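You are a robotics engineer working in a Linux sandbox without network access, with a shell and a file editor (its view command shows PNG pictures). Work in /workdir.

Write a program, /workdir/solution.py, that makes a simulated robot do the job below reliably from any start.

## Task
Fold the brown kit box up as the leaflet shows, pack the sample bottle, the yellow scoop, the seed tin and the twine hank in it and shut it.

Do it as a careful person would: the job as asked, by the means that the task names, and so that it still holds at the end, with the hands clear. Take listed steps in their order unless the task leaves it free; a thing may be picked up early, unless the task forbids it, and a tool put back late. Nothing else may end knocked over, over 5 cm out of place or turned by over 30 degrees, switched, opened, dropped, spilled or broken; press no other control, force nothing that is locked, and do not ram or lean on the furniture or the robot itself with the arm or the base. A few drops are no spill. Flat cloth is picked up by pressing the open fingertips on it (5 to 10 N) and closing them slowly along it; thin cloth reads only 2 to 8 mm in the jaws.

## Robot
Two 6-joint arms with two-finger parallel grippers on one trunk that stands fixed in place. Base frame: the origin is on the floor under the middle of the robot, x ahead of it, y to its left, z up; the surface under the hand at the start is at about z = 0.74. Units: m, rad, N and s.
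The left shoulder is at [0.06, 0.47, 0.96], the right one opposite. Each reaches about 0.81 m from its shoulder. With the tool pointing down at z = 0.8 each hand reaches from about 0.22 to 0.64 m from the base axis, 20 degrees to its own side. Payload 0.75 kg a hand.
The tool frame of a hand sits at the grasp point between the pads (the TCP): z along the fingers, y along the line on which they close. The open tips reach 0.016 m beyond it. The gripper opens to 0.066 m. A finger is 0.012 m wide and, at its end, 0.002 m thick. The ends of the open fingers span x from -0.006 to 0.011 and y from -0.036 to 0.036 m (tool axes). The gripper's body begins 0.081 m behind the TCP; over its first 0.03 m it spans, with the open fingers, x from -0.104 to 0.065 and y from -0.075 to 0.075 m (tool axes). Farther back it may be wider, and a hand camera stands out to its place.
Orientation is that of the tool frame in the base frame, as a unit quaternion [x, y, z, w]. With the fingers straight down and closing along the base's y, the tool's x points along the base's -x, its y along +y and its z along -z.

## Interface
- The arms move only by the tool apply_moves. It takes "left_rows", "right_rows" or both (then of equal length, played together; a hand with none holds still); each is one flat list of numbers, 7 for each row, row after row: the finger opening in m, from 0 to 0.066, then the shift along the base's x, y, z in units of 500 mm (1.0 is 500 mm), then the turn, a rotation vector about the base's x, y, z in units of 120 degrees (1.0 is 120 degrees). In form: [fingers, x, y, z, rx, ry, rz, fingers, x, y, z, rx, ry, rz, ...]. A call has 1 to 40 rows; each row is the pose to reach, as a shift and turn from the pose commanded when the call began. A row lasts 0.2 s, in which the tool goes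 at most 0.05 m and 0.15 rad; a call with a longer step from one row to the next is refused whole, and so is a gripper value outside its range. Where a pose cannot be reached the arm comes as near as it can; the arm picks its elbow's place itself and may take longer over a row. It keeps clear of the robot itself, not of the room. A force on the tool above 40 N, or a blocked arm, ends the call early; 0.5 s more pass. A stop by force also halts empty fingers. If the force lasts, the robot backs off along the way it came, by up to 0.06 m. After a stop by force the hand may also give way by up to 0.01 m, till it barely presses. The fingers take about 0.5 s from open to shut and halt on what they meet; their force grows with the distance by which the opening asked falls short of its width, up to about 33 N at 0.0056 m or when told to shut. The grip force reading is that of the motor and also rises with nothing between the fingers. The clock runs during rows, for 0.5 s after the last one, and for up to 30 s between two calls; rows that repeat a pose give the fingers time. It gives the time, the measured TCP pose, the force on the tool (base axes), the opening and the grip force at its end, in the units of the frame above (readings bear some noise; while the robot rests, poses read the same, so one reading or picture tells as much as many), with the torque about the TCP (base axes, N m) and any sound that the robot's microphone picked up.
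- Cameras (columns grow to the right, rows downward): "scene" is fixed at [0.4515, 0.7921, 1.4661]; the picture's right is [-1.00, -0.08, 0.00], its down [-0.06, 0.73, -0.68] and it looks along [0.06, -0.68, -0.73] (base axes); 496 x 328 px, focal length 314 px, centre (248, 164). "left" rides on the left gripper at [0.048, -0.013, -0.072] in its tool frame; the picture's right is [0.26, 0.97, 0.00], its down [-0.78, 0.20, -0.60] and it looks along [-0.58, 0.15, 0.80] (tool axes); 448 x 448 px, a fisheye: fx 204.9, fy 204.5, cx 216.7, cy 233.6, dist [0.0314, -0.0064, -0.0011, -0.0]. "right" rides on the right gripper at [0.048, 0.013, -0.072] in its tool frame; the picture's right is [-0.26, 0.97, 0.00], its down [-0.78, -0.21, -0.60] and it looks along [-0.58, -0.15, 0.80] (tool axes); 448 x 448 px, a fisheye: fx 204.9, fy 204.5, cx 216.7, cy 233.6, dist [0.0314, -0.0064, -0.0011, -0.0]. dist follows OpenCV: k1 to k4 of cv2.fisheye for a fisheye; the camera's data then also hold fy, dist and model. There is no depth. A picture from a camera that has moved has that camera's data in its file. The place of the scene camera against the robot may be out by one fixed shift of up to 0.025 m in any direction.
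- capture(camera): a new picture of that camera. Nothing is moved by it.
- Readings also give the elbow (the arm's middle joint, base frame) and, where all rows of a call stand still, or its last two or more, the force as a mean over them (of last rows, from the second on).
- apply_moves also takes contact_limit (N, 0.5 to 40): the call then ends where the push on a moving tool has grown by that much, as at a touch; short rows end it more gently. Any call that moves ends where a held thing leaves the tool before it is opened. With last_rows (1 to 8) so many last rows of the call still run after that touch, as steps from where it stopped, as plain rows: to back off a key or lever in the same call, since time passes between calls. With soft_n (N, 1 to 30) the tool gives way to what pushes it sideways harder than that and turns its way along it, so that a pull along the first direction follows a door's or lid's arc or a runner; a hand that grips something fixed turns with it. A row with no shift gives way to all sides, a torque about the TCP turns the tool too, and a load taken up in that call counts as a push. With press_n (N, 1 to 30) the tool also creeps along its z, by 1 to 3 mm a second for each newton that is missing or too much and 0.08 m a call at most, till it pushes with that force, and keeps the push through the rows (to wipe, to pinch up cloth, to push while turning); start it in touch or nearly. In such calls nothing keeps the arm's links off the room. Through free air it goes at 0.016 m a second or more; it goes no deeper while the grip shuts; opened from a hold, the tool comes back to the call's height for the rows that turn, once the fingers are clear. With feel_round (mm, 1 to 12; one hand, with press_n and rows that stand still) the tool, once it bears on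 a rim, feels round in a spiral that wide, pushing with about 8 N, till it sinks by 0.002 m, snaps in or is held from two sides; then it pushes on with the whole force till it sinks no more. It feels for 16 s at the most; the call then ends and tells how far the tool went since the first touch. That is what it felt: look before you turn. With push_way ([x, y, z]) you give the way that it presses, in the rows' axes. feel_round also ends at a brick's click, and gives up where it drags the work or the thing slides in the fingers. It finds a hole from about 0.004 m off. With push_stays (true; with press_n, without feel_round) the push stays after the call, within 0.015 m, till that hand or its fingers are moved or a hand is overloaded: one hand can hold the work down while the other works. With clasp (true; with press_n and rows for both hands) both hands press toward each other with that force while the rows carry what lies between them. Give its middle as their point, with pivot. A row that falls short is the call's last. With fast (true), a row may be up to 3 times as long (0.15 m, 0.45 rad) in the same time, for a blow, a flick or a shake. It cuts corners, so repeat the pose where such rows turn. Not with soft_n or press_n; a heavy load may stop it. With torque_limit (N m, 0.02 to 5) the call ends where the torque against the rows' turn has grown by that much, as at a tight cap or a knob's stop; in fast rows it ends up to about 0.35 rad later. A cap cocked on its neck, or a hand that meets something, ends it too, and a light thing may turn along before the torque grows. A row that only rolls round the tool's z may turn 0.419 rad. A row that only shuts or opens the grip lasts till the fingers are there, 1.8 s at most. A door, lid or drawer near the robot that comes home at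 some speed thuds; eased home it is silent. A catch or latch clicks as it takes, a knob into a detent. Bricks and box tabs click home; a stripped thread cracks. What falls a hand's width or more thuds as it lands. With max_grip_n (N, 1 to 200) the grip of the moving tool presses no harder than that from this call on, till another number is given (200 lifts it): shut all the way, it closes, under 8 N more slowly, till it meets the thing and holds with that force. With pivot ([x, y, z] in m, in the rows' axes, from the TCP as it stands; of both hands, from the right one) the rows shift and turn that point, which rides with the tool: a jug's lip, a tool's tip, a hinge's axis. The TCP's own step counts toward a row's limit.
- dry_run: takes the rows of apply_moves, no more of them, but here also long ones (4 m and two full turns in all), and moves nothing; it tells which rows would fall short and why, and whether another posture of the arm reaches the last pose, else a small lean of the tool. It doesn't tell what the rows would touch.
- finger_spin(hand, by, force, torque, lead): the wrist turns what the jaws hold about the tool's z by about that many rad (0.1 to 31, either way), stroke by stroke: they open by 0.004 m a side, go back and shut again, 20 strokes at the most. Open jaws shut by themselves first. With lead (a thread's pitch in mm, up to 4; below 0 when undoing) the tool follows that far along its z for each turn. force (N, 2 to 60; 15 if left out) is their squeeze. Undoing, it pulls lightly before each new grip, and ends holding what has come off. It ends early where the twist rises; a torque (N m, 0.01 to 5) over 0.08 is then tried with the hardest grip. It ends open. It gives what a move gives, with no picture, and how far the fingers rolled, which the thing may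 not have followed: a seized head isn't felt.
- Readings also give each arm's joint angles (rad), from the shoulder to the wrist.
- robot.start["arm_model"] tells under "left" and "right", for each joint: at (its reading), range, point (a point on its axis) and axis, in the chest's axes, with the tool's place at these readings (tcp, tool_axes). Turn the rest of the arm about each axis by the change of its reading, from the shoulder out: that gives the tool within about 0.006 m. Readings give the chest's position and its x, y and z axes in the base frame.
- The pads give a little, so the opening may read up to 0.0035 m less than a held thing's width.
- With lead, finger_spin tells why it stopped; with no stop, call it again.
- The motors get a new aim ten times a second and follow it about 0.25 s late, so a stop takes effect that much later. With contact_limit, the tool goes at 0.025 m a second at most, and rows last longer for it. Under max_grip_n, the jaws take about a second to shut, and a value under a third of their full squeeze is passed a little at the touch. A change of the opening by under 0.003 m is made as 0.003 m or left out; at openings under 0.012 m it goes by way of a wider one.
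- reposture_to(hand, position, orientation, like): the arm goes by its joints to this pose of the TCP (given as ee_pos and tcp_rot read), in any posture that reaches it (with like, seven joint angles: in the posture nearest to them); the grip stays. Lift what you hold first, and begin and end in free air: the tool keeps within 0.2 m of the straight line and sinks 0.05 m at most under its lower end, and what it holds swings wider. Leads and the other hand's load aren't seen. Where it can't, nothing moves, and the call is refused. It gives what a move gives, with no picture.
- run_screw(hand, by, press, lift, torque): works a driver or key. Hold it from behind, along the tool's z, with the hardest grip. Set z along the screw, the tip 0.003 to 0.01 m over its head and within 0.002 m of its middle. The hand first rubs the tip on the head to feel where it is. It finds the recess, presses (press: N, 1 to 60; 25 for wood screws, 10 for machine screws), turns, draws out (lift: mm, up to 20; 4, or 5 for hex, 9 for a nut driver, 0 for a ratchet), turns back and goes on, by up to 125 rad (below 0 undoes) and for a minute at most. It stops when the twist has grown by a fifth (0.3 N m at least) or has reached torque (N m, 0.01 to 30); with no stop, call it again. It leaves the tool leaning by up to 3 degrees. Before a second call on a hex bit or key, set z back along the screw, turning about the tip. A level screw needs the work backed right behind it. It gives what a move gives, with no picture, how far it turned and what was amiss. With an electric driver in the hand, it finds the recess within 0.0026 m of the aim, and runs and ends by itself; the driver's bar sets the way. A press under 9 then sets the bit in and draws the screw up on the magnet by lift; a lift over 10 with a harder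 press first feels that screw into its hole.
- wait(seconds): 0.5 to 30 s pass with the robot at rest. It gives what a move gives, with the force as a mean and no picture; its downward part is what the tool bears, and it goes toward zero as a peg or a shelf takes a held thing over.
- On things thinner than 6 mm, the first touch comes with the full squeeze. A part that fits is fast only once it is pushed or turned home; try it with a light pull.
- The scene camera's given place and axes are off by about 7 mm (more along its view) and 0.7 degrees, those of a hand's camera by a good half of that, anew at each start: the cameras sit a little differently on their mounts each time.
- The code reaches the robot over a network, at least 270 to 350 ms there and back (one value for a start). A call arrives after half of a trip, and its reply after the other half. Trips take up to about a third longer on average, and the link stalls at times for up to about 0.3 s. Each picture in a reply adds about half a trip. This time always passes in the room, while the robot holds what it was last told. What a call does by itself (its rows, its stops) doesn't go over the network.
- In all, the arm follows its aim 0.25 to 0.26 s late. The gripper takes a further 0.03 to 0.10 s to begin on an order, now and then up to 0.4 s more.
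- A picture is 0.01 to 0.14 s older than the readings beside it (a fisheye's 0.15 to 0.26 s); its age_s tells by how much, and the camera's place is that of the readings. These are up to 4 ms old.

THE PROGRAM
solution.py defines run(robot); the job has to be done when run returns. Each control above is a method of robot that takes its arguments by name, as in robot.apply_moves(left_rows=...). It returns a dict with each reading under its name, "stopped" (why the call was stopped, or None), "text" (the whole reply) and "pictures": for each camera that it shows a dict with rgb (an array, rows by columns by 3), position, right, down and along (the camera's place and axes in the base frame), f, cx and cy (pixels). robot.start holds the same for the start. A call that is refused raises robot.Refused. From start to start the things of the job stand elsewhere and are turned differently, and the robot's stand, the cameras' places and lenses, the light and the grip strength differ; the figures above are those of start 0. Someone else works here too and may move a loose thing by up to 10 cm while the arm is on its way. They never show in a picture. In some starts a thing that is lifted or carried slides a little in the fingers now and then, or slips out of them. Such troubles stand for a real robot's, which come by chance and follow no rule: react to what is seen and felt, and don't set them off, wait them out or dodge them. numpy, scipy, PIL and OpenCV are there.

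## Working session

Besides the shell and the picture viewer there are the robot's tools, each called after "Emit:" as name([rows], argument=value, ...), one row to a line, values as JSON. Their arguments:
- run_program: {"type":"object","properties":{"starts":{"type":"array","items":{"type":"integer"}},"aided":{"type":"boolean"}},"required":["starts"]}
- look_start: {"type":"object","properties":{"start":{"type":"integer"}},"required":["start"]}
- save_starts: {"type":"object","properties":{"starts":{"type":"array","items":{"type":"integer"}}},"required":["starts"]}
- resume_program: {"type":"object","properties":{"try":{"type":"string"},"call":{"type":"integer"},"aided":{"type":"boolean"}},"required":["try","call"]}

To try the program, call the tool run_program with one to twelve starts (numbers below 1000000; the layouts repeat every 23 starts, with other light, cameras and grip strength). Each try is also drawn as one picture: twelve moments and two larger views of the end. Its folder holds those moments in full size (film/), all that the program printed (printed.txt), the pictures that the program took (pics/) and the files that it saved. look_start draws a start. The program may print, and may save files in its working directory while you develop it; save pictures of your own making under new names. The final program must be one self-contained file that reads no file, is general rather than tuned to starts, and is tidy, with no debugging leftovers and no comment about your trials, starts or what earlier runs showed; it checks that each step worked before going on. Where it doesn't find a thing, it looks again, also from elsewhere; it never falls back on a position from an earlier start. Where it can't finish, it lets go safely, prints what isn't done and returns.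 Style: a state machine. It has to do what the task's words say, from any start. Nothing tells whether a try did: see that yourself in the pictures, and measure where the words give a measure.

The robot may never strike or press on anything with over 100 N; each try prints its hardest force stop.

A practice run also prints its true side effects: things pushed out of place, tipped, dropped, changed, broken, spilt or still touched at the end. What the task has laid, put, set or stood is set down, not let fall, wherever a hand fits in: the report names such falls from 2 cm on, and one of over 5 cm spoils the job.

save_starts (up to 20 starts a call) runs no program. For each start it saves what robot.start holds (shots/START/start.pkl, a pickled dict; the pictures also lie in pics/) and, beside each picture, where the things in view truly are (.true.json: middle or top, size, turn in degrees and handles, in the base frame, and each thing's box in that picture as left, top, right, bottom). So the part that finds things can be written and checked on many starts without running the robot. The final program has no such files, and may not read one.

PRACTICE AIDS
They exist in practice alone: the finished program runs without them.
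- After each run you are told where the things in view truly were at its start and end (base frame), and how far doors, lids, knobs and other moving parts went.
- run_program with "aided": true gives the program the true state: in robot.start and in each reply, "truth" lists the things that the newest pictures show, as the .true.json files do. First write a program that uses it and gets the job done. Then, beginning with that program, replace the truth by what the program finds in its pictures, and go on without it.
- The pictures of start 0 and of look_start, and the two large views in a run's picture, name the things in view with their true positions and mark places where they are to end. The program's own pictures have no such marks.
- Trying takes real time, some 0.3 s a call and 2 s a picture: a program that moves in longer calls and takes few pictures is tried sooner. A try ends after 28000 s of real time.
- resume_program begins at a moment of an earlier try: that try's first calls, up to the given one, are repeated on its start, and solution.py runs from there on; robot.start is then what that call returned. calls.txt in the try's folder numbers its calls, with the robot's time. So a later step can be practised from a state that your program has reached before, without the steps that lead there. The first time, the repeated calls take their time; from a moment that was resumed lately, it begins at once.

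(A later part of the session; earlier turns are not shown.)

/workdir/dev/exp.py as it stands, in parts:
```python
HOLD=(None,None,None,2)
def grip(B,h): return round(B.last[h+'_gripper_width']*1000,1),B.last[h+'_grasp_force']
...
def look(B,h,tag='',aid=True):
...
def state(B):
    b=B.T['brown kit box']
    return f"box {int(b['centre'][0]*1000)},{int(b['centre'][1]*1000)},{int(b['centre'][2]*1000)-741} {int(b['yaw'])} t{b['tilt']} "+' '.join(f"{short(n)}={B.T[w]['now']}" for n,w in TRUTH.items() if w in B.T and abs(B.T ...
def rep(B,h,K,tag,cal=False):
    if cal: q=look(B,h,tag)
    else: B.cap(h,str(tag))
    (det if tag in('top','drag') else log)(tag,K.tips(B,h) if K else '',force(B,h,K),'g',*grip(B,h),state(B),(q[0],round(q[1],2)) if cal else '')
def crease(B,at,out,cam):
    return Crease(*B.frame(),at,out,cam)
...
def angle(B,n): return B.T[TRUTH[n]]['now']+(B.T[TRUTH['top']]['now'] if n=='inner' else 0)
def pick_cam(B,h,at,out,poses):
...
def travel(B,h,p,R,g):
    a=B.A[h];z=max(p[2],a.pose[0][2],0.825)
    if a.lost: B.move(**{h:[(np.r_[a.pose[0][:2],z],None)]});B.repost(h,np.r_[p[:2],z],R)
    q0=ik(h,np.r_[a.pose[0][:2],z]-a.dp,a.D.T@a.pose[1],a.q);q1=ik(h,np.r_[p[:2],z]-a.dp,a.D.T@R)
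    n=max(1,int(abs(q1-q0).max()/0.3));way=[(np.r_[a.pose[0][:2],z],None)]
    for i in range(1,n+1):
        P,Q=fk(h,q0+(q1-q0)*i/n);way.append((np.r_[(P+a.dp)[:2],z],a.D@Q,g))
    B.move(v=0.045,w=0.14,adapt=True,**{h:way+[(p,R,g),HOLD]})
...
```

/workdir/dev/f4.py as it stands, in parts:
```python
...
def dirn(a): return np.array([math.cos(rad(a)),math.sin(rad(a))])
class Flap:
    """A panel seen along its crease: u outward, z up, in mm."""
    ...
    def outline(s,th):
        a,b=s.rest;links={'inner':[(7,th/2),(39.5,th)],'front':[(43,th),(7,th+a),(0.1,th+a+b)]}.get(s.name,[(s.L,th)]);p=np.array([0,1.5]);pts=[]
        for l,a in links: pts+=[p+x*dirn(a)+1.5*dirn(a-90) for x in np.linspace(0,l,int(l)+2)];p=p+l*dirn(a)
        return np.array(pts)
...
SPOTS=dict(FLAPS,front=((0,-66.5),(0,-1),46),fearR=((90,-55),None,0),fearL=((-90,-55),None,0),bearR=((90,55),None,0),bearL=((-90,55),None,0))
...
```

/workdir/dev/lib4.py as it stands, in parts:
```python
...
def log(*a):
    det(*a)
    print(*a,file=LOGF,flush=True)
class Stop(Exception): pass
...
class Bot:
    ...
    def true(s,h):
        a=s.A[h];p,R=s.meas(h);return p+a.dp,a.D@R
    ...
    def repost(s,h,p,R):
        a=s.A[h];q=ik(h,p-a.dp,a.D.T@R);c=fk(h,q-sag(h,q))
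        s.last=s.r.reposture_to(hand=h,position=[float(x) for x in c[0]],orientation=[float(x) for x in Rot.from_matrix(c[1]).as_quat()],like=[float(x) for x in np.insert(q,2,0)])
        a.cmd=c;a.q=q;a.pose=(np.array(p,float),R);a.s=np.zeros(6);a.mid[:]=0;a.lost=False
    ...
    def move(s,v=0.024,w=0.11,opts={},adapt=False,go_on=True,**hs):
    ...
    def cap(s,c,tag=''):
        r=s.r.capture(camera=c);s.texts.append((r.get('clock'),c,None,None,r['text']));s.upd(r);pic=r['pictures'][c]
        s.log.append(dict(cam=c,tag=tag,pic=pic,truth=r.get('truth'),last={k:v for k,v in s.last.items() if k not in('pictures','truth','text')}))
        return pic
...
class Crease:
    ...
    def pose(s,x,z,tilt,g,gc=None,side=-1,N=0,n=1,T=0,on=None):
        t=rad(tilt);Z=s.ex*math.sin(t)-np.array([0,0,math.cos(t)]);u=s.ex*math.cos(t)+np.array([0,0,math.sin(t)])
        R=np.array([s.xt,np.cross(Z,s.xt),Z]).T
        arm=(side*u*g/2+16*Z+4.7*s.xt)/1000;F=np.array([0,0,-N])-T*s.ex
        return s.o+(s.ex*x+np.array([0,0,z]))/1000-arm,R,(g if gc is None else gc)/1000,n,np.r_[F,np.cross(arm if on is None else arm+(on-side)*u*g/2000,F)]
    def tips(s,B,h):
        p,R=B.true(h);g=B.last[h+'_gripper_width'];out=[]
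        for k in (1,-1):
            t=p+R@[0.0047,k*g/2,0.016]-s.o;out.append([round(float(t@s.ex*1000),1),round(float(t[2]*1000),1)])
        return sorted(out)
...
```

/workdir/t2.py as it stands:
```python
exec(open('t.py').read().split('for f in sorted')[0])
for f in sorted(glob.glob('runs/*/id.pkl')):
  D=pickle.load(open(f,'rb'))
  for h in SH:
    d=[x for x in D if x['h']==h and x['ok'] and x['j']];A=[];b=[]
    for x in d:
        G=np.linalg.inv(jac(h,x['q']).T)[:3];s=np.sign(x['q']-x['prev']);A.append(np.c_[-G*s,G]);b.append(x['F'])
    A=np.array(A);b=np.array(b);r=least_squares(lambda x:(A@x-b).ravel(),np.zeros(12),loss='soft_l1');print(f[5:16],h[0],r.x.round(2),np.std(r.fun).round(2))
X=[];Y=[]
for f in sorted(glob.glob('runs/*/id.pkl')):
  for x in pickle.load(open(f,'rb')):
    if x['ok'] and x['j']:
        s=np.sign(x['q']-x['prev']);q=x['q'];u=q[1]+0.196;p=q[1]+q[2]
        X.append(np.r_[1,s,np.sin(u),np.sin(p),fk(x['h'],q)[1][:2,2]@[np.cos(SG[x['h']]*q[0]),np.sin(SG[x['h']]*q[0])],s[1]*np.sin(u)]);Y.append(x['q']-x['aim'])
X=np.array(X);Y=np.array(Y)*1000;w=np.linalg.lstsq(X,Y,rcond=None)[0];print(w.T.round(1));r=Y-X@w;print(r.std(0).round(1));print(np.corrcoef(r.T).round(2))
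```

```bash
cd /workdir; cat dev/fake.py fk/base.py fk/ro.py fk/ro2.py fk/t2.py
```

```text
# local replica of the box and the arms; exec'd after lib4.py and trk.py
import mujoco
from scipy.spatial import ConvexHull
CLEN={'front':205,'top':198,'inner':197,'back':205,'lid':193,'flap':180,'side':126.6,'fear':38.5,'bear':38.5,'wing':113}
def fake_xml(mu,mut):
    f=lambda a:' '.join(f'{x:.6g}' for x in np.ravel(a));mesh=''
    def panel(n):
        nonlocal mesh
        parent,at,o,pts=PANELS[n];at=np.array(at,float);P=np.array(pts,float)-at;pa=np.array(PANELS[parent][1],float) if parent else at
        if n[:4] in('base','fron','top','back','lid','side'):
            g=f'<geom name="{n}" type="box" size="{f(np.r_[np.ptp(P,axis=0)/2,1.5]/1000)}" pos="{f(np.r_[(P.max(0)+P.min(0))/2,0]/1000)}"/>'
        else:
            mesh+=f'<mesh name="{n}" vertex="{f([np.r_[p,z]/1000 for p in P for z in (-1.5,1.5)])}"/>';g=f'<geom name="{n}" type="mesh" mesh="{n}"/>'
        j=f'<joint name="{n}" axis="{o[1]} {-o[0]} 0" armature="6e-5" damping="0.004" solreffriction="0.004 1" solimpfriction="0.99 0.999 0.001"/>' if parent else '<freejoint name="base"/>'
        return f'<body name="{n}" pos="{f(np.r_[at-pa,0]/1000)}">{j}{g}'+''.join(panel(c) for c in NAMES if PANELS[c][0]==n)+'</body>'
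    box=panel('base');arms=act=eq=''
    for k in (1,-1):
        v=[(x,y*k,16) for x in(-.4,9.8) for y in (0,2)]+[(x,2.9*k,-39) for x in(-20,30)]+[(x,25*k,-44) for x in(-8,17)]+[(x,y*k,-70) for x in(-15,25) for y in (8,30)]
        mesh+=f'<mesh name="fin{k}" vertex="{f(np.array(v)/1000)}"/>'
    for h in SH:
        s=SG[h];ax=[(0,0,s),(0,1,0),(0,1,0),(0,0,s),(0,1,0),(0,0,s)];pos=[SH[h],(0,0,0),(.0596,0,.3),(0,0,.3),(0,0,0),(0,0,0)];a=''
        for i in range(6):
            a+=f'<body pos="{f(pos[i])}" gravcomp="1"><inertial pos="0 0 .05" mass=".3" diaginertia=".001 .001 .001"/><joint name="{h}{i}" axis="{f(ax[i])}" armature="{KJ[i]*0.002}" damping="{KJ[i]*0.1}" frictionloss="{FRIC[i]}" solimpfriction="0.99 0.999 0.001"/>'
            act+=f'<position name="{h}{i}" joint="{h}{i}" kp="{KJ[i]}"/>'
        a+=f'<body name="{h}" pos="0 0 .1997" gravcomp="1"><geom name="{h}body" type="box" size=".0845 .075 .02" pos="-.0195 0 -.101" mass=".01" contype="2" conaffinity="1"/>'
        for k in (1,-1):
            a+=f'<body gravcomp="1"><joint name="{h}f{k}" type="slide" axis="0 {k} 0" armature="1" damping="200" range="0 .033" solreflimit="0.004 1"/><geom name="{h}f{k}" type="mesh" mesh="fin{k}" mass=".05" contype="2" conaffinity="1" priority="1" friction="{mut}"/></body>'
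            act+=f'<position name="{h}f{k}" joint="{h}f{k}" kp="6600" forcerange="-33 33"/>'
        eq+=f'<joint joint1="{h}f1" joint2="{h}f-1" solref="0.004 1" solimp="0.99 0.999 0.001"/>';arms+=a+'</body>'*7
    return f'''<mujoco><compiler angle="radian"/><option timestep="0.002" integrator="implicitfast" cone="elliptic" impratio="10" iterations="30" tolerance="1e-7"/>
<default><geom density="170" friction="{mu}" solref="0.004 1" solimp="0.98 0.995 0.001"/></default><asset>{mesh}</asset>
<worldbody><geom name="table" type="plane" size="2 2 .1" pos="0 0 .74"/>{box}{arms}</worldbody><equality>{eq}</equality><actuator>{act}</actuator></mujoco>'''
class Fake:
    def __init__(s,c=(0.44,0.35),yaw=156,sets={},mu=0.6,mut=0.75,M=1.3,grip=30,hands={},seed=0,film=0):
        s.m=m=mujoco.MjModel.from_xml_string(fake_xml(mu,mut));s.d=d=mujoco.MjData(m);s.rng=np.random.default_rng(seed);s.gs=grip;s.cap=200;s.film=film;s.frames=[];s.next=0
        s.J=np.array([m.joint(n).id for n in NAMES[1:]]);s.Q=m.jnt_qposadr[s.J];s.V=m.jnt_dofadr[s.J];s.M0=np.array([CLEN[n.rstrip('LR')]*M/1000 for n in NAMES[1:]])
        s.rest=np.array([sets.get(n,sets.get(n.rstrip('LR'),0.)) for n in NAMES[1:]],float);d.qpos[s.Q]=np.radians(s.rest+[sets.get(n.rstrip('LR')+'+',0) for n in NAMES[1:]]);m.dof_frictionloss[s.V]=0.07*s.M0
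        d.qpos[:7]=[c[0],c[1],0.7415,math.cos(rad(yaw/2)),0,0,math.sin(rad(yaw/2))];s.A={};s.hard=0;s.stops=0;s.clicked=False;s.peak=s.rest.copy()
        for h in SH:
            p,R=hands.get(h,(np.array([0.38,0.25*-SG[h],0.95]),DOWN));q=ik(h,p,R);i=m.joint(h+'0');a=m.actuator(h+'0').id
            s.A[h]=dict(q=slice(i.qposadr[0],i.qposadr[0]+6),f=i.qposadr[0]+6,a=a,qc=q-sag(h,q),g=0.066);A=s.A[h];A['cmd']=fk(h,A['qc'])
            d.qpos[A['q']]=q;d.qpos[A['f']:A['f']+2]=0.033
        goal=s.rest.copy();k=IDX['front']-1
        if goal[k]:
            d.qpos[s.Q[k]]=0
            for f in np.linspace(0,1,25): s.rest=goal.copy();s.rest[k]*=f;s.run(0.02)
        s.run(0.4);s.start=s.reply()
    def creases(s):
        th=np.degrees(s.d.qpos[s.Q]);s.peak=np.maximum(s.peak,th);s.rest=np.minimum(np.maximum(s.rest,np.minimum(0.58*th-6.5,th-11.2)),th+13)
        span=np.where(th>s.rest,np.maximum((s.rest+6.5)/0.58-s.rest,11.2),np.maximum(((s.rest+6.5)/0.58-s.rest)*0.6,13))
        s.m.jnt_stiffness[s.J]=s.M0/np.radians(span);s.m.qpos_spring[s.Q]=np.radians(s.rest)
        if s.clicked:
            for n in('front','top','inner'): s.m.jnt_stiffness[s.J[IDX[n]-1]]=4;s.m.qpos_spring[s.Q[IDX[n]-1]]=math.pi/2
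        else:
            t=s.tab()
            if t[0]<-57.5 and t[0]>-62 and t[1]<4.5 and abs(th[IDX['front']-1]-90)<10: s.clicked=True
    def tab(s):
        b,i=s.d.body('base'),s.d.body('inner');return b.xmat.reshape(3,3)[:,1:].T@(i.xpos+i.xmat.reshape(3,3)@[0,-.042,0]-b.xpos)*1000+[0,1.5]
    def wrench(s,h):
        A=s.A[h];q=s.d.qpos[A['q']];return np.linalg.solve(jac(h,q).T,-KJ*(s.d.ctrl[A['a']:A['a']+6]-q-0.1*s.d.qvel[A['q'].start-1:A['q'].stop-1])-bias(q))
    def run(s,T,to={},watch=False):
        n=max(1,round(T/0.02));d=s.d;st={h:s.A[h]['qc']+sag(h,s.A[h]['qc']) for h in SH};en={h:to[h]+sag(h,to[h]) if h in to else st[h] for h in SH}
        for i in range(1,n+1):
            for h,A in s.A.items():
                d.ctrl[A['a']:A['a']+6]=st[h]+(en[h]-st[h])*i/n;d.ctrl[A['a']+6:A['a']+8]=A['g']/2
                F=min(s.gs,A.get('cap',200));s.m.actuator_forcerange[A['a']+6:A['a']+8]=[-F,33]
            for k in (0,1): s.creases();mujoco.mj_step(s.m,d,5)
            if s.film and d.time>=s.next: s.next=d.time+s.film;s.snap()
        for h in to: s.A[h]['qc']=to[h]
        return watch and max(np.linalg.norm(s.wrench(h)[:3]) for h in to)>40
    def angles(s): return dict(zip(NAMES[1:],np.degrees(s.d.qpos[s.Q])))
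    def reply(s,stop=None):
        d=s.d;r=dict(clock=round(d.time,1),stopped=stop,text='stopped '+stop if stop else 'clock')
        for h,A in s.A.items():
            q=d.qpos[A['q']].copy();p,R=fk(h,q);w=s.wrench(h)
            r.update({h+'_ee_pos':p,h+'_joint angles':np.insert(q,2,0),h+'_contact_force':w[:3],h+'_moment':w[3:]+np.cross(0.1997*R[:,2],w[:3]),h+'_gripper_width':round(float(d.qpos[A['f']]*2),4),h+'_grasp_force':round(float(max(0,-d.actuator_force[A['a']+6])),1)})
        R=d.body('base').xmat.reshape(3,3)
        r['truth']=[dict(name='brown kit box',centre=list(d.qpos[:3]),yaw=math.degrees(math.atan2(R[1,0],R[0,0])),tilt=round(math.degrees(math.acos(min(1,R[2,2])))))]+[dict(name=TRUTH[n],now=round(float(a),1)) for n,a in s.angles().items()]
        r['pictures']={c:None for c in('left','right','scene')};return r
    def capture(s,camera): s.run(0.2);return s.reply()
    def wait(s,seconds): s.run(seconds);return s.reply()
    def reposture_to(s,hand,position,orientation,like=None):
        R=Rot.from_quat(orientation).as_matrix();q=ik(hand,position,R);s.run(1.5,{hand:q});s.A[hand]['cmd']=(np.array(position),R);s.run(0.5);return s.reply()
    def apply_moves(s,left_rows=None,right_rows=None,max_grip_n=None,**k):
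        rows={h:np.reshape(x,(-1,7)) for h,x in (('left',left_rows),('right',right_rows)) if x is not None};base={h:s.A[h]['cmd'] for h in rows};stop=None
        for i in range(len(next(iter(rows.values())))):
            to={}
            for h,x in rows.items():
                A=s.A[h];A['cmd']=(base[h][0]+x[i,1:4]*0.5,mat(x[i,4:]*rad(120))@base[h][1]);q=ik(h,*A['cmd'],A['qc']);to[h]=A['qc'] if q is None else q
                if max_grip_n: A['cap']=max_grip_n
                dg=x[i,0]-A['g']
                if abs(dg)>=0.0015: A['g']+=np.sign(dg)*max(abs(dg),0.003)
            if s.run(0.2,to,True):
                stop=f'in row {i+1}: the force on the tool passed its limit';s.stops+=1
                for h in rows: A=s.A[h];q=s.d.qpos[A['q']].copy();A['qc']=q-sag(h,q);A['cmd']=fk(h,A['qc'])
                break
        s.run(0.5);return s.reply(stop)
    def contacts(s,least=0.8):
        out={};f=np.zeros(6)
        for i,c in enumerate(s.d.contact):
            mujoco.mj_contactForce(s.m,s.d,i,f);k='-'.join(s.m.geom(g).name.replace('left','L').replace('right','R') for g in c.geom);out[k]=out.get(k,0)+f[0]
        return ' '.join(f'{k}:{v:.0f}' for k,v in out.items() if v>least and 'table' not in k)
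    def snap(s,tag=''):
        b=s.d.body('base');s.frames.append((tag or f'{s.d.time:.1f}',s.d.geom_xpos.copy(),s.d.geom_xmat.copy(),b.xpos.copy(),b.xmat.copy()))
    def sheet(s,views,W=6,S=260,frames=None,name='v/f.png'):
        m=s.m;shapes={}
        for g in range(1,m.ngeom):
            if m.geom(g).name.endswith('body'): continue
            if m.geom_type[g]==6: V=np.array([(x,y,z) for x in(-1,1) for y in(-1,1) for z in(-1,1)])*m.geom_size[g]
            else: k=m.geom_dataid[g];V=m.mesh_vert[m.mesh_vertadr[k]:m.mesh_vertadr[k]+m.mesh_vertnum[k]].astype(float)
            shapes[g]=(V,ConvexHull(V))
        ims=[];yy,xx=np.mgrid[:S,:S]
        for tag,P,Rm,c,Rb in (frames or s.frames):
            for at,az,el,span in views:
                Rb=Rb.reshape(3,3);y=math.atan2(Rb[1,0],Rb[0,0]);o=np.r_[c[:2],.74]+Rz(y)@np.array(at)/1000;e=Rz(y+rad(az))@[math.cos(rad(el)),0,math.sin(rad(el))];r=unit(np.cross(UP,e));C=np.array([r,-np.cross(e,r),e])
                im=np.full((S,S,3),235,np.uint8);Z=np.full((S,S),-1e9);ID=np.zeros((S,S),np.int32)
                for g,(V,H) in shapes.items():
                    R=C@Rm[g].reshape(3,3);X=(V@R.T+C@(P[g]-o))*1000*S/span+[S/2,S/2,0];n=m.geom(g).name
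                    col=np.array((90,90,90) if n[:4] in('left','righ') else {'fear':(60,190,60),'bear':(60,190,60),'top':(40,40,230),'inne':(230,140,60),'wing':(200,60,200),'flap':(40,200,220)}.get(n[:4],(90,140,190)))
                    for t,eqn in zip(H.simplices,H.equations):
                        N=R@eqn[:3]
                        if N[2]<0.004: continue
                        mk=np.zeros((S,S),np.uint8);cv2.fillConvexPoly(mk,np.round(X[t,:2]*16).astype(np.int32),1,8,4);z=np.clip(X[t[0],2]-(N[0]*(xx-X[t[0],0])+N[1]*(yy-X[t[0],1]))/N[2],X[t,2].min(),X[t,2].max());ok=(mk>0)&(z>Z)
                        if el==0 and n[:4] in('side',) and az in(0,180): continue
                        Z[ok]=z[ok];im[ok]=col*(0.62+0.38*abs(N@[0.35,-0.6,0.72]));ID[ok]=g
                im[(ID!=np.roll(ID,1,0))|(ID!=np.roll(ID,1,1))]//=2;cv2.putText(im,str(tag),(2,12),0,0.45,(0,0,0),1);im[-1]=0;im[:,-1]=0;ims.append(im)
        while len(ims)%W: ims.append(ims[0]*0)
        cv2.imwrite('/workdir/'+name,np.vstack([np.hstack(ims[i:i+W]) for i in range(0,len(ims),W)]))
def fake_look(B,h,tag='',aid=True):
    B.cap(h,str(tag));T=B.trk;b=B.T['brown kit box'];T.x[:3]=b['centre'][0]*1000,b['centre'][1]*1000,740;T.x[5]=b['yaw']
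    for n,w in TRUTH.items(): T.x[6+IDX[n]]=B.T[w]['now']
    return 200,0.9
import os,sys,time
os.chdir('/workdir/fk')
def load(*files):
    G={'__name__':'x'}
    for f in ('lib4','trk')+files+('fake',): exec(compile(open(f'/workdir/dev/{f}.py').read(),f,'exec'),G)
    G['look']=G['fake_look'];G['LOGF']=sys.stdout;return {k:v for k,v in G.items() if not k.startswith('__')}
from base import *
globals().update(load('exp','f4','g1'));G=do_fold.__globals__;G['DETF']=open(os.devnull,'w');G['LOGF']=open(os.devnull,'w')
def setup(sets,N=16,**k):
    c=np.array([0.44,0.345,0.74]);Rb=Rz(rad(156));p=c+Rb@[0,0.25,0.003];K=Crease(c,Rb,(0,-66.5),(0,-1),(1,0))
    R=Fake(c=c,sets=sets,hands=dict(right=slanted(p,38,up=0.002)[:2],left=K.pose(10,100,-30,66)[:2]),**k);B=Bot(R);B.said={}
    B.move(right=[slanted(p,38,N,n=2)]);look(B,'left');return R,B,K
def chain(F,T,I,s):
    ridge=np.array([0,1.5])+43*dirn(F)+7*dirn(F+T);return ridge+s*dirn(F+T+I)+1.5*dirn(F+T+I-90)
def tips(K,I,O,H=0,N=0,sq=0,n=1):
    d=np.array(O,float)-I;g=np.linalg.norm(d);t=math.degrees(math.atan2(d[1],d[0]));p,R,g,n,w=K.pose(I[0],I[1],t,g,g-sq,N=N,T=H,n=n);return p,R,g,n,w
def show(R,B,K,tag):
    a=R.angles();R.snap(tag);print(tag,K.tips(B,'left'),*grip(B,'left'),' '.join(f'{short(n)}={a[n]:.0f}' for n in('front','top','inner','sideR','fearR','fearL')),f'up{R.d.qpos[2]*1000-741.5:.0f}',R.contacts(),'CLICK'*R.clicked)
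def servo(B,K,I,O,f,sq=0,n=4,its=2,gain=(0.7,1.0)):
    for i in range(its):
        B.move(v=0.012,left=[tips(K,I,O,f[0],f[1],sq,n if i==0 else 1)]);m=K.tips(B,'left');f[0]+=gain[0]*(m[1][0]-O[0]);f[1]=max(0,f[1]+gain[1]*(m[0][1]-I[1]))
if __name__=='__main__':
  frames=[]
  for T,I in ((15,67),(45,40),(78,8)):
    R,B,K=setup(dict(side=70,fear=52,top=T,inner=I,front=45));print('--',T,I);f=[0,0]
    P=chain(45,T,I,24);B.move(left=[tips(K,P+[6,6],P+[6,6]+66*dirn(-35),n=2)])
    P=chain(62,T,100-T,28);servo(B,K,P,P+60*dirn(-33),f,its=1,n=5);f=[3,3];show(R,B,K,'a')
    for F,A,zo,s,sq in ((72,100,40,29,0),(86,105,38,30,0),(88,125,33,31,2),(89,145,24,31,4),(90,165,17,31,7),(90,180,13,31,10)):
        T1=max(T,np.interp(A,[120,180],[15,90]));servo(B,K,chain(F,T1,A-T1,s),np.array([0,1.5])+(zo-1.5)/math.sin(rad(F))*dirn(F)+1.5*dirn(F-90),f,sq);show(R,B,K,f'{F},{A}')
    B.move(left=[(None,None,0.03,3)]);show(R,B,K,'open');frames+=R.frames
  R.sheet([((0,-66,40),0,0,110)],W=8,S=190,frames=frames)
from ro import *
def outer(K,O,t,g,H=0,V=0,gc=None,n=1,at=1):
    p,R,g_,n,w=K.pose(O[0],O[1],t,g,gc,side=1,n=n);F=-K.ex*H-UP*V;q=np.array(O)-(1-at)*g*dirn(t)
    return p,R,g_,n,np.r_[F,np.cross(K.o+K.ex*q[0]/1000+UP*q[1]/1000-p,F)]
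def trial(sets,verbose=True,**k):
    R,B,K=setup(sets,**k);sh=show if verbose else lambda *a:0;a=R.angles();F=a['front'];x=43*math.cos(rad(F))+max(0,7*math.cos(rad(F+a['top'])))+2
    B.move(left=[outer(K,(x+8,90),0,66),outer(K,(x+8,22),0,66)]);sh(R,B,K,'0');H,V=7,2.5
    B.move(v=0.008,left=[outer(K,(x,22),0,66,0,0),outer(K,(3,36),0,66,H,V,n=8)])
    def fix(O,t,g,at=1,gc=None,n=1):
        nonlocal H,V
        H+=np.clip(0.45*(87-R.angles()['front']),-3,3);m=K.tips(B,'left')[1];V+=np.clip(0.5*(m[1]-O[1]),-4,4);B.move(left=[outer(K,O,t,g,H,V,gc,at=at,n=n)])
    fix((3,36),0,66);sh(R,B,K,'up')
    B.move(left=[outer(K,(3,37),-50,66,H,V)]);fix((3,37),-50,66);sh(R,B,K,'tilt')
    B.move(left=[outer(K,(3,37),-50,40,H,V,n=3)]);sh(R,B,K,'over')
    for A,zo,s,sq,dv,dh,at in ((90,37,32,0,4,-3,.5),(115,33,32,0,4,-1,.2),(140,25,32,3,0,1,.2),(160,18,32,6,-2,1,.3),(180,13,32,10,-2,0,.5)):
        T1=max(a['top'],np.interp(A,[120,180],[15,90]));I=chain(89,T1,A-T1,s+7*0);O=np.array([2.2,zo]);d=O-I;g=np.linalg.norm(d);t=math.degrees(math.atan2(d[1],d[0]));H+=dh;V+=dv
        B.move(v=0.008,left=[outer(K,O,t,g,H,V,g-sq,at=at,n=3)]);fix(O,t,g,at,g-sq);sh(R,B,K,f'{A} H{H:.0f} V{V:.0f}')
    B.move(left=[(None,None,0.03,3)]);sh(R,B,K,'open');return R
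if __name__=='__main__':
  frames=[]
  for T,I in ((15,55),(35,30),(58,5)):
    print('--',T,I);frames+=(R:=trial({'side':71,'side+':4,'fear':75,'top':T,'inner':I,'front':40})).frames[1:-1]
  R.sheet([((0,-66,40),0,0,110)],W=8,S=190,frames=frames)
from base import *
globals().update(load('exp','f4','g1'));G=do_fold.__globals__;G['DETF']=sys.stdout;G['LOGF']=open(os.devnull,'w')
R=Fake(c=(0.48,0.31),yaw=55);B=Bot(R);B.said={};look(B,'left');do_fold(B,'sideR',N=17)
RECIPE['sid']=(16,(28,45,58),19,168,0,42);R.film=0.6;do_fold(B,'sideR');print(state(B));R.frames=R.frames[8:32];R.sheet([((90,0,25),-90,0,130)],W=8,S=190)
```

```bash
cd /workdir; cat dev/trk.py dev/g1.py dev/g2.py mk.sh last.sh sheet.py
```

```text
# ---------------------------------------------------------------- the box: panels in mm, drawn flat
def both(pts): return pts+[(-x,y) for x,y in pts[::-1]]
PANELS={'base':(None,(0,0),(1,0),both([(101.5,-66.5),(101.5,66.5)])),
 'front':('base',(0,-66.5),(0,-1),both([(102.5,-109.5),(102.5,-66.5)])),
 'top':('front',(0,-109.5),(0,-1),both([(98.6,-116.5),(99,-109.5)])),
 'inner':('top',(0,-116.5),(0,-1),both([(96.5,-156),(98.6,-116.5)])),
 'back':('base',(0,66.5),(0,1),both([(102.5,66.5),(102.5,109.7)])),
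 'lid':('back',(0,109.7),(0,1),both([(96.6,109.7),(96.6,232.5)])),
 'flap':('lid',(0,232.5),(0,1),both([(90,232.5),(79.5,267.5)]))}
for _s,_n in ((1,'R'),(-1,'L')):
    for _name,_parent,_at,_out,_pts in (
        ('side','base',(101.5,0),(1,0),[(101.5,-63.3),(145,-63.3),(145,63.3),(101.5,63.3)]),
        ('fear','side'+_n,(123,-63.3),(0,-1),[(104.5,-117),(133,-117),(143,-98),(143,-63.3),(104.5,-63.3)]),
        ('bear','side'+_n,(123,63.3),(0,1),[(104.5,63.3),(143,63.3),(143,95),(133,112),(104.5,112)]),
        ('wing','lid',(96.6,170),(1,0),[(96.6,113),(103,116),(115,128),(130,155),(130,214),(96.6,226.5)])):
        PANELS[_name+_n]=(_parent,(_s*_at[0],_at[1]),(_s*_out[0],_out[1]),[(_s*x,y) for x,y in _pts][::_s])
NAMES=list(PANELS);IDX={n:i for i,n in enumerate(NAMES)};UP=np.array([0,0,1.]);HALF=1.5
def panel_frames(ang):
    out={'base':(np.eye(3),np.zeros(3))}
    for n in NAMES[1:]:
        parent,at,o,_=PANELS[n];R0,t0=out[parent];at=np.array([at[0],at[1],HALF]);R=mat(np.array([o[1],-o[0],0.])*rad(ang[IDX[n]]))
        out[n]=(R0@R,t0+R0@(at-R@at))
    return np.array([out[n][0] for n in NAMES]),np.array([out[n][1] for n in NAMES])
def _outline():
    planes=[];S=[]
    for k,n in enumerate(NAMES):
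        pts=np.array(PANELS[n][3],float);pl=[(0,0,1,2*HALF),(0,0,-1,0)]
        for a,b in zip(pts,np.roll(pts,-1,0)):
            l=np.linalg.norm(b-a);d=(b-a)/l;pl.append((d[1],-d[0],0,d[1]*a[0]-d[0]*a[1]))
            for t in np.linspace(0,l,max(2,round(l/4.5))*2+1)[1::2]:
                p=a+d*t
                if n=='inner' and p[1]<-155.9 and 36<abs(p[0])<76:
                    if not 42<abs(p[0])<70: continue
                    p=p+[0,-2.5]
                if 1.5<t<l-1.5: S+=[(k,*p,z,*d,0,0) for z in (0,2*HALF)]
        planes.append(np.array(pl,float))
    for s in (1,-1):
        S+=[(0,s*x,-59.35,HALF,1,0,0,1) for x in np.arange(40,72,3.5)]
        S+=[(0,s*x,-59.35,2*HALF,0,1,0,2) for x in (37.3,74)]
    return planes,np.array(S)
PLANES,SAMPLES=_outline()
def cast(fr,o,D):
    """First panel that each ray meets: distance, panel, outward normal of the face."""
    T=np.full(len(D),np.inf);K=np.full(len(D),-1);N=np.zeros((len(D),3))
    for k,pl in enumerate(PLANES):
        n=pl[:,:3]@fr[0][k].T;den=D@n.T;den[abs(den)<1e-9]=1e-9;t=(pl[:,3]+n@(fr[1][k]-o))/den
        enter=np.where(den<0,t,-np.inf);j=enter.argmax(1);t0=enter.max(1)
        hit=(t0<np.where(den>0,t,np.inf).min(1))&(t0>0)&(t0<T);T[hit]=t0[hit];K[hit]=k;N[hit]=n[j[hit]]
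    return T,K,N
def unit(v): return v/np.maximum(np.linalg.norm(v,axis=-1,keepdims=True),1e-12)
def sample(im,q,order=1,cval=0): return map_coordinates(im,[q[...,1],q[...,0]],order=order,cval=cval)
class View:
    """One picture of a hand's camera with the pose that the hand read."""
    def __init__(s,pic,p,R,mount):
        s.pic=pic;s.p=p;s.arm=np.array(pic['position'])-p+R@mount;s.C=np.array([pic['right'],pic['down'],pic['along']]).T
        im=pic['rgb'].astype(np.float32);I=im.sum(2);sm=cv2.GaussianBlur(im,(0,0),0.7)
        s.warm=np.log((sm[...,0]+25)/(sm[...,2]+25));s.lum=np.log(sm.sum(2)+60)
        dark=I<np.clip(0.45*np.percentile(I,75),130,230)
        s.hidden=cv2.dilate(cv2.morphologyEx(dark.astype(np.uint8),cv2.MORPH_OPEN,np.ones((8,8))),np.ones((6,6)))
NA=len(NAMES);BOX=slice(0,6);ANG=slice(6,6+NA);HAND={'left':slice(6+NA,12+NA),'right':slice(12+NA,18+NA)};NX=18+NA
class Tracker:
    """State (mm, degrees): box x y z, tilt x y, yaw; the creases; each hand's error of place and turn."""
    def __init__(s):
        s.x=np.zeros(NX);s.x[2]=740;s.P=np.diag(np.r_[np.array([15,15,.2,.1,.1,5]),np.full(NA,.3),[5,5,5,3,3,3]*2]**2)
    def box(s,x=None):
        x=s.x if x is None else x
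        return x[:3].copy(),mat(np.radians([x[3],x[4],0]))@Rz(rad(x[5]))
    def hand(s,h,x=None):
        e=(s.x if x is None else x)[HAND[h]];return e[:3]/1000,mat(np.radians(e[3:]))
    def angle(s,n): return s.x[6+IDX[n]]
    def set(s,i,v,sd):
        i=6+IDX[i] if isinstance(i,str) else i
        s.x[i]=v;s.P[i,:]=0;s.P[:,i]=0;s.P[i,i]=sd*sd
    def loosen(s,i,sd):
        i=np.arange(NX)[6+IDX[i] if isinstance(i,str) else i];s.P[i,i]+=np.square(sd)
    def camera(s,h,v,x):
        """The camera's place (mm) and axes in the box's frame."""
        c,Rb=s.box(x);dp,D=s.hand(h,x);return Rb.T@((v.p+dp+D@v.arm)*1000-c),Rb.T@D@v.C
    def points(s,x,S,fr=None):
        R,t=fr or panel_frames(x[ANG]);k=S[:,0].astype(int);return np.einsum('nij,nj->ni',R[k],S[:,1:4])+t[k]
    def edges(s,h,v,x):
        """Outline points in view: samples, pixels, pixel normals and kinds (0 against the table, 1 slot, 2 against card)."""
        fr=panel_frames(x[ANG]);cam=s.camera(h,v,x);S=SAMPLES;k=S[:,0].astype(int);P=s.points(x,S,fr)
        ray=P-cam[0];dist=np.linalg.norm(ray,axis=1);ray/=dist[:,None];along=np.einsum('nij,nj->ni',fr[0][k],S[:,4:7]);side=unit(np.cross(ray,along))
        hit=[cast(fr,cam[0],unit(ray*dist[:,None]+side*d)) for d in (-0.4,0.4)]
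        flip=hit[0][0]>hit[1][0];near=np.minimum(hit[0][0],hit[1][0]);far=np.maximum(hit[0][0],hit[1][0]);side[flip]*=-1
        own=np.where(flip,hit[1][1],hit[0][1])==k;seen=own&(abs(near-dist)<3)
        wide=cast(fr,cam[0],unit(ray*dist[:,None]+side*(1+dist[:,None]*0.022)))
        kind=np.full(len(S),-1);kind[seen&np.isinf(far)&np.isinf(wide[0])]=0
        kind[seen&np.isfinite(far)&(far>dist+7)]=2
        kind[S[:,7]>0]=np.where((near>dist-5)&(S[:,7]==1),1,-1)[S[:,7]>0]
        u=project(v.pic,P,cam);t=unit(project(v.pic,P+along*0.5,cam)-u);n=np.c_[t[:,1],-t[:,0]]
        n*=np.sign((n*(project(v.pic,P+side*0.5,cam)-u)).sum(1))[:,None]
        ok=(kind>=0)&(ray@cam[1][:,2]>0.4)&(abs((ray*along).sum(1))<0.97)&(sample(v.hidden,u,0,1)==0)
        return S[ok],u[ok],n[ok],kind[ok]
    def response(s,v,u,n,kind,reach):
        """How much each place along the normals looks like the edge sought, from 0 to 1."""
        off=np.arange(-reach-3,reach+3.01,0.5);t=np.c_[-n[:,1],n[:,0]];q=u[:,None]+n[:,None]*off[None,:,None]
        W,L=(sum(sample(im,q+t[:,None]*d) for d in (-1.5,0,1.5))/3 for im in (v.warm,v.lum));m=slice(6,-6)
        r=np.where((kind==0)[:,None],(W[:,4:-8]-W[:,8:-4])/0.12,np.where((kind==1)[:,None],(np.minimum(L[:,:-12],L[:,12:])-L[:,m])/0.25,abs(L[:,4:-8]-L[:,8:-4])/0.2))
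        r=np.maximum(r,0);return off[m],np.where(sample(v.hidden,q[:,m],0,1)>0,0,r/(1+r))
    def score(s,h,v,x,panels=None,reach=1.5):
        S,u,n,kind=s.edges(h,v,x)
        if panels: keep=np.isin(S[:,0],[IDX[p] for p in panels]);u,n,kind=u[keep],n[keep],kind[keep]
        if not len(u): return 0.,0
        return float(s.response(v,u,n,kind,reach)[1].max(1).mean()),len(u)
    def update(s,views,reaches=(14,9,6,4,2.5,2)):
        x0=s.x.copy();x=x0.copy();info=np.linalg.inv(s.P+1e-6*np.eye(NX))
        for reach in reaches:
            obs=[]
            for h,v in views:
                S,u,n,kind=s.edges(h,v,x)
                if len(u)<5: continue
                off,r=s.response(v,u,n,kind,reach);j=(r*(1-0.3*(off/reach)**2))[:,1:-1].argmax(1)+1;i=np.arange(len(j));best=r[i,j]
                frac=np.clip(0.5*(r[i,j-1]-r[i,j+1])/np.minimum(r[i,j-1]-2*best+r[i,j+1],-1e-9),-1,1);ok=best>0.2
                obs.append((h,v,S[ok],(u+n*(off[j]+0.5*frac)[:,None])[ok],n[ok],(np.choose(kind,[1,1,0.5])*np.minimum(1,best*2))[ok]))
            if not obs: return 0,9
            def res(x):
                fr=panel_frames(x[ANG]);return np.concatenate([((project(v.pic,s.points(x,S,fr),s.camera(h,v,x))-tg)*n).sum(1) for h,v,S,tg,n,w in obs])
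            e=res(x);J=np.array([(res(x+d*0.01)-e)/0.01 for d in np.eye(NX)]).T;w0=np.concatenate([o[5] for o in obs]);step=np.zeros(NX)
            for scale in (max(reach/2,.8),)*2+(max(reach/4,.6),)*3+(max(reach/7,.5),)*3:
                w=w0/(1+((e+J@step)/scale)**2)/max(scale,1)**2;H=info+J.T@(J*w[:,None])
                step=np.linalg.solve(H,info@(x0-x)-J.T@(w*e))
            x=x+step
        s.x=x;s.P=np.linalg.inv(H);e=abs(e+J@step)
        return int((e<1).sum()),float((e<1).sum()/sum(len(s.edges(h,v,x)[1]) for h,v in views))
TRUTH={'front':'front wall','top':'wall top','inner':'inner wall','back':'back wall','lid':'lid','flap':'lid flap'}
for _n,_w in (('R','right'),('L','left')): TRUTH.update({'side'+_n:_w+' side','fear'+_n:_w+' front ear','bear'+_n:_w+' back ear','wing'+_n:_w+' lid wing'})
def overlay(T,h,v,k=2):
    im=cv2.resize(v.pic['rgb'][...,::-1],None,fx=k,fy=k,interpolation=cv2.INTER_CUBIC);S,u,n,kind=T.edges(h,v,T.x)
    for a,b in zip(u,kind): cv2.circle(im,tuple(int(round(c)) for c in (a+.5)*k-.5),1,[(0,0,255),(255,255,0),(255,0,0)][b],-1)
    return im[::-1,::-1].copy()
def slanted(p,tilt,N=0,up=0,g=0.03,n=1,turn=0):
    """The right hand leaning toward its shoulder, its tips on p."""
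    u=Rz(rad(turn))@unit((p-SH['right'])*[1,1,0]);t=rad(tilt);Z=u*math.sin(t)-UP*math.cos(t);X=-u*math.cos(t)-UP*math.sin(t);R=np.array([X,np.cross(Z,X),Z]).T
    arm=R@[0.0098,0,0.016];F=np.array([0,0,-N]);return p+UP*up-arm,R,g,n,np.r_[F,np.cross(arm,F)]
def pin(B,at,N=20,tilt=38):
    h='right';p=W(B,at);B.repost(h,*slanted(p,tilt,up=0.07)[:2]);B.move(right=[slanted(p,tilt,up=0.04),HOLD]);q=look(B,h,'pin');p=W(B,at)
    B.move(v=0.012,right=[slanted(p,tilt,up=0.04),slanted(p,tilt),slanted(p,tilt,N,n=4),(None,None,None,3)]);log('pin',q,((B.true(h)[0]-B.A[h].pose[0])*1000).round(),force(B,h),f'r{np.linalg.norm((p-SH[h])[:2]):.2f}');return p
def unpin(B,p,tilt=38):
    B.move(right=[slanted(p,tilt,n=4),slanted(p,tilt,up=0.09),HOLD])
def rolled(K,F,A,T0,s,t,N=0,sq=0,up=0,n=1,T=0):
    I=np.array([0,1.5])+43*dirn(F)+7*dirn(F+T0)+s*dirn(F+A)+1.5*dirn(F+A-90);g=(1.5-dirn(F-90)@(I-[0,1.5]))/(dirn(F-90)@dirn(t))
    return K.pose(I[0],I[1]+up,t,min(g,66),min(max(g-sq,0),66),N=N,n=n,T=T)
def push(K,u,z,t,g,H=0,n=1):
    p,R,g,n,w=K.pose(u,z,t,g,side=1,n=n);F=-K.ex*H;return p,R,g,n,np.r_[F,np.cross(K.o+K.ex*u/1000+UP*z/1000-p,F)]
def roll_over(B,h='left'):
    at,out,_=SPOTS['front'];cam=pick_cam(B,h,at,out,[(-10,75,0,60),(-25,45,-20,40),(-8,14,0,10)]);K=crease(B,at,out,cam);F=angle(B,'front');S=Flap(B,'front');T0=min(S.rest[0],90);A=sum(S.rest)
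    x=S.outline(F)[:,0].max();travel(B,h,*push(K,x+7,88,0,66)[:3]);look(B,h,'roll');K=crease(B,at,out,cam);B.said={};log('roll',state(B))
    arc=[push(K,S.outline(f)[:,0].max(),43*math.sin(rad(f))-10,0,66,np.interp(f,[F,F+15],[1,6])) for f in np.linspace(F,86,6)];T1=lambda a:max(T0,np.interp(a,[140,180],[5,85]))
    for tag,way in (('0',[push(K,x+7,43*math.sin(rad(F))-10,0,66)]+arc),('a',[push(K,4,33,-33,66,6),rolled(K,87,A,T0,34,-30,0,0,up=2,n=3,T=6)]),
        ('b',[rolled(K,88,100,T1(100),34,-20,4,0,n=3,T=5),rolled(K,89,125,T1(125),33,-10,9,1,n=4,T=4)]),('c',[rolled(K,90,150,T1(150),33,-3,8,3,n=4,T=2)]),('d',[rolled(K,90,178,T1(178),32,3,6,6,n=5,T=1)]),('e',[rolled(K,90,180,90,32,3,10,10,n=3)])):
        ok=B.move(v=0.008,**{h:way+[HOLD]});rep(B,h,K,tag)
        if not ok: break
    p,R=B.true(h);g=grip(B,h)[0]/1000+0.016;B.move(**{h:[(p,R,min(g,0.066),4),(p+UP*0.06,R),HOLD]});rep(B,h,None,'free',1);B.cap('scene')
def place(B,to,yaw):
    for i in range(3):
        y0=B.trk.x[5];d=(yaw-y0+180)%360-180
        if abs(d)<6 and abs(complex(*B.frame()[0][:2])-to)<0.015: return
        for c,a in [(to,y0+d),(to,y0+d-360*np.sign(d))]+[(complex(x,y),y0+e/2) for e in (d,d-360*np.sign(d)) for x in (0.44,0.40,0.48) for y in (0.36,0.32,0.40)]:
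            plan=carry_plan(B,c,a)
            if plan: break
        carry(B,*plan)
def job(B):
    h='left';wake(B);c,Rb=B.frame();sides=sorted(('sideR','sideL'),key=lambda n:-max(ease(complex(x,c[1]),B.trk.x[5],n)-abs(x-c[0])*3 for x in np.arange(0.35,0.5,0.01)))
    for i,n in enumerate(sides):
        arrange(B,[n],i>0)
        if not do_fold(B,n): return
    place(B,0.45+0.37j,155);log(state(B),B.last['clock']);p=pin(B,(0,222,3));ear(B,'fearR');ear(B,'fearL')
    if do_fold(B,'inner') and do_fold(B,'front'): roll_over(B)
    unpin(B,p)
def job(B):
    global DWELL
    h='left';B.cap('scene');p,R=B.true(h);B.repost(h,np.array([0.45,0.36,0.92]),R);rep(B,h,None,'top',1);log(state(B))
    RECIPE['sid']=(12,(28,45,58),19,140,0,24);DWELL=20
    do_fold(B,'sideR',N=12);log(state(B))
    at,out,L=SPOTS['sideR'];K=crease(B,at,out,pick_cam(B,h,at,out,[(-20,30,0,66)]))
    for u in (16,20,-8,-18):
        B.move(v=0.006,left=[K.pose(6,55,0,40,side=0),K.pose(6,36,0,40,side=0),K.pose(u+20*(-1)**(u<0)-2,36,0,40,side=0),HOLD]);rep(B,h,K,'pushed')
        B.move(v=0.003,left=[K.pose(6,36,0,40,side=0),HOLD]);rep(B,h,K,'back',1);K=crease(B,at,out,K.xt@B.frame()[1][:,:2])
cat "$@" > /workdir/solution.py
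for d in $(ls -dt /workdir/runs/*/ | head -${2:-1} | tac); do echo "== $d"; cat $d/out.txt | cut -c1-${1:-200} | sed 's/\], \[/|/; s/tips //; s/\[\[/[/; s/\]\]/]/; s/\. / /g; s/, /,/g'; done; date +%T
import sys,glob,pickle,cv2,numpy as np,os
d=sys.argv[1] if os.path.isdir(sys.argv[1]) else sorted(glob.glob('runs/*'),key=os.path.getmtime)[-1]
L=pickle.load(open(d+'/log.pkl','rb'));sel=eval(sys.argv[2]) if len(sys.argv)>2 else range(len(L));W=int(sys.argv[3]) if len(sys.argv)>3 else 4;S=int(sys.argv[4]) if len(sys.argv)>4 else 400
ims=[]
for j in sel:
    if j>=len(L): break
    l=L[j];im=l['pic']['rgb'][...,::-1]
    im=im[::-1,::-1] if l['cam']!='scene' else im[:,84:412]
    im=cv2.resize(im,(S,S),interpolation=cv2.INTER_AREA if S<448 else cv2.INTER_CUBIC);cv2.putText(im,f"{j} {l['tag']}",(3,15),0,0.5,(0,255,0),1);ims.append(im)
while len(ims)%W: ims.append(ims[0]*0)
cv2.imwrite('v/a.png',np.vstack([np.hstack(ims[i:i+W]) for i in range(0,len(ims),W)]));print(d,len(L))
```

View /workdir/start0/pics/000_scene.png

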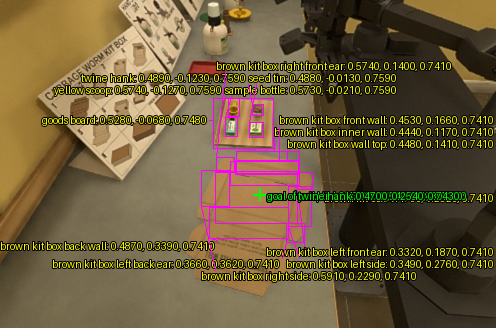

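```bash
cd /workdir; cat > dev/g3.py <<'EOF'
def outer(K,O,t,g,H=0,V=0,gc=None,n=1,at=1):
    p,R,g_,n,w=K.pose(O[0],O[1],t,g,gc,side=1,n=n);F=-K.ex*H-UP*V;q=np.array(O)-(1-at)*g*dirn(t)
    return p,R,g_,n,np.r_[F,np.cross(K.o+K.ex*q[0]/1000+UP*q[1]/1000-p,F)]
def chain(F,T,I,s):
    ridge=np.array([0,1.5])+43*dirn(F)+7*dirn(F+T);return ridge+s*dirn(F+T+I)+1.5*dirn(F+T+I-90)
def roll(B,h='left'):
    at,out,_=SPOTS['front'];cam=pick_cam(B,h,at,out,[(-10,75,0,60),(-25,45,-50,40),(-8,14,0,10)]);K=crease(B,at,out,cam);F=angle(B,'front');T0=angle(B,'top');S=Flap(B,'front')
    x=S.outline(F)[:,0].max();travel(B,h,*outer(K,(x+8,90),0,66)[:3]);look(B,h,'roll');K=crease(B,at,out,cam);B.said={};log('roll',state(B));H,V=7,2.5
    def go(tag,way,**k):
        ok=B.move(**k,**{h:way});rep(B,h,K,f'{tag} H{H:.0f} V{V:.0f}')
        if not ok: raise Stop(tag)
    def fix(tag,O,t,g,at=1,gc=None,n=1):
        nonlocal H,V
        H+=np.clip(0.45*(87-angle(B,'front')),-3,3);m=K.tips(B,h)[1];V+=np.clip(0.5*(m[1]-O[1]),-4,4);go(tag,[outer(K,O,t,g,H,V,gc,at=at,n=n)])
    try:
        B.move(**{h:[outer(K,(x+8,22),0,66)]})
        go('up',[outer(K,(x,22),0,66,0,0),outer(K,(3,36),0,66,H,V,n=8)],v=0.008);fix(' ',(3,36),0,66)
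        go('tilt',[outer(K,(3,37),-50,66,H,V)]);fix(' ',(3,37),-50,66)
        go('over',[outer(K,(3,37),-50,40,H,V,n=3)])
        for A,zo,s,sq,dv,dh,at in ((90,37,32,0,4,-3,.5),(115,33,32,0,4,-1,.2),(140,25,32,3,0,1,.2),(160,18,32,6,-2,1,.3),(180,13,32,10,-2,0,.5)):
            T1=max(T0,np.interp(A,[120,180],[15,90]));I=chain(89,T1,A-T1,s);O=np.array([2.2,zo]);d=O-I;g=np.linalg.norm(d);t=math.degrees(math.atan2(d[1],d[0]));H+=dh;V+=dv
            go(A,[outer(K,O,t,g,H,V,g-sq,at=at,n=3)],v=0.008);fix(' ',O,t,g,at,g-sq)
    except Stop: pass
    return K,(O,t,g,H,V)
def job(B):
    h='left';B.cap('scene');p,R=B.true(h);B.repost(h,np.array([0.45,0.36,0.92]),R);rep(B,h,None,'top',1)
    K,_=roll(B)
    p,R=B.true(h);g=grip(B,h)[0]/1000+0.016;B.move(**{h:[(p,R,min(g,0.066),4),(p+UP*0.06,R),HOLD]});rep(B,h,None,'free',1);B.cap('scene')
EOF
bash mk.sh dev/lib4.py dev/trk.py dev/exp.py dev/f4.py dev/g1.py dev/g3.py; sed -n 150,165p runs/039_start0/calls.txt | cut -c1-150; cat runs/040_start0/out.txt | cut -c1-170 | head -20
```

```text
150 317.0 s apply_moves
151 317.3 s capture
152 322.6 s apply_moves
153 322.9 s capture
154 328.5 s apply_moves
155 328.8 s capture
156 332.8 s apply_moves
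157 333.0 s capture
158 335.1 s apply_moves
159 337.5 s apply_moves
box 439,337,1 156 t0 
front psi76 r0.41 40 Z>93 = 47 in 15s
pin (142, 0.8658536585365854) [-0. -1. -3.] 18:4,5,18 r0.64
roll box 439,337,1 156 t0 fro=46.7 top=14.6 inn=54.9 siR=68.8 feR=68.4 beR=-9.1 siL=67.3 feL=67.3
0 [[-65.6, 35.4], [-0.4, 35.4]] 7:5,0,3 g 65.2 2.2 box 439,337,2 156 t1 fro=88.6 top=11.2 inn=54.8 bac=1.4 siR=66.4 feR=99.8 siL=65.6 feL=100.5 
a [[-35.0, 70.1], [3.0, 48.0]] 8:7,4,0 g 44.0 28.0 box 440,335,7 155 t4 fro=80.8 top=-12.7 inn=86.9 lid=1.8 siR=69.3 feR=85.8 siL=68.0 feL=86.5 
b [[-42.5, 50.5], [-1.6, 43.0]] 37:0,5,40 g 41.6 30.8 box 440,335,0 155 t0 fro=92.0 top=-9.1 inn=85.7 siR=71.3 feR=102.8 siL=70.5 feL=104.6 
  ! row 5 (left hand): the force on the tool passed its limit a 6
c [[-35.1, 45.8], [4.6, 43.0]] 6:2,7,-0 g 39.8 31.9 box 440,335,1 156 t0 fro=83.5 top=-1.4 inn=83.7 siR=72.1 feR=91.2 siL=71.1 feL=93.5 
free  8:-1,0,0 g 56.0 0.0 box 439,335,1 156 t0 fro=48.8 inn=69.3 feR=72.2 feL=71.4 (146, 0.83)
```

```bash
cd /workdir; sed -i "s/    K,_=roll(B)/    pp=pin(B,(0,250,3),N=13);K,_=roll(B)/" dev/g3.py; bash mk.sh dev/lib4.py dev/trk.py dev/exp.py dev/f4.py dev/g1.py dev/g3.py; tail -12 runs/040_start0/solution.py 2>/dev/null | cut -c1-200; ls runs/040_start0
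```

```text
def job(B):
    h='left';wake(B);c,Rb=B.frame();sides=sorted(('sideR','sideL'),key=lambda n:-max(ease(complex(x,c[1]),B.trk.x[5],n)-abs(x-c[0])*3 for x in np.arange(0.35,0.5,0.01)))
    for i,n in enumerate(sides):
        arrange(B,[n],i>0)
        if not do_fold(B,n): return
    place(B,0.45+0.37j,155);log(state(B),B.last['clock']);p=pin(B,(0,222,3));ear(B,'fearR');ear(B,'fearL')
    if do_fold(B,'inner') and do_fold(B,'front'): roll_over(B)
    unpin(B,p)
def job(B):
    h='left';B.cap('scene');p,R=B.true(h);B.repost(h,np.array([0.45,0.36,0.92]),R);rep(B,h,None,'top',1);log(state(B))
    if do_fold(B,'front',N=12):
        p=pin(B,(0,250,3),N=13);roll_over(B);unpin(B,p)
calls.pkl
calls.txt
det.txt
film
film.png
log.pkl
out.txt
pics
printed.txt
solution.py
texts.pkl
```

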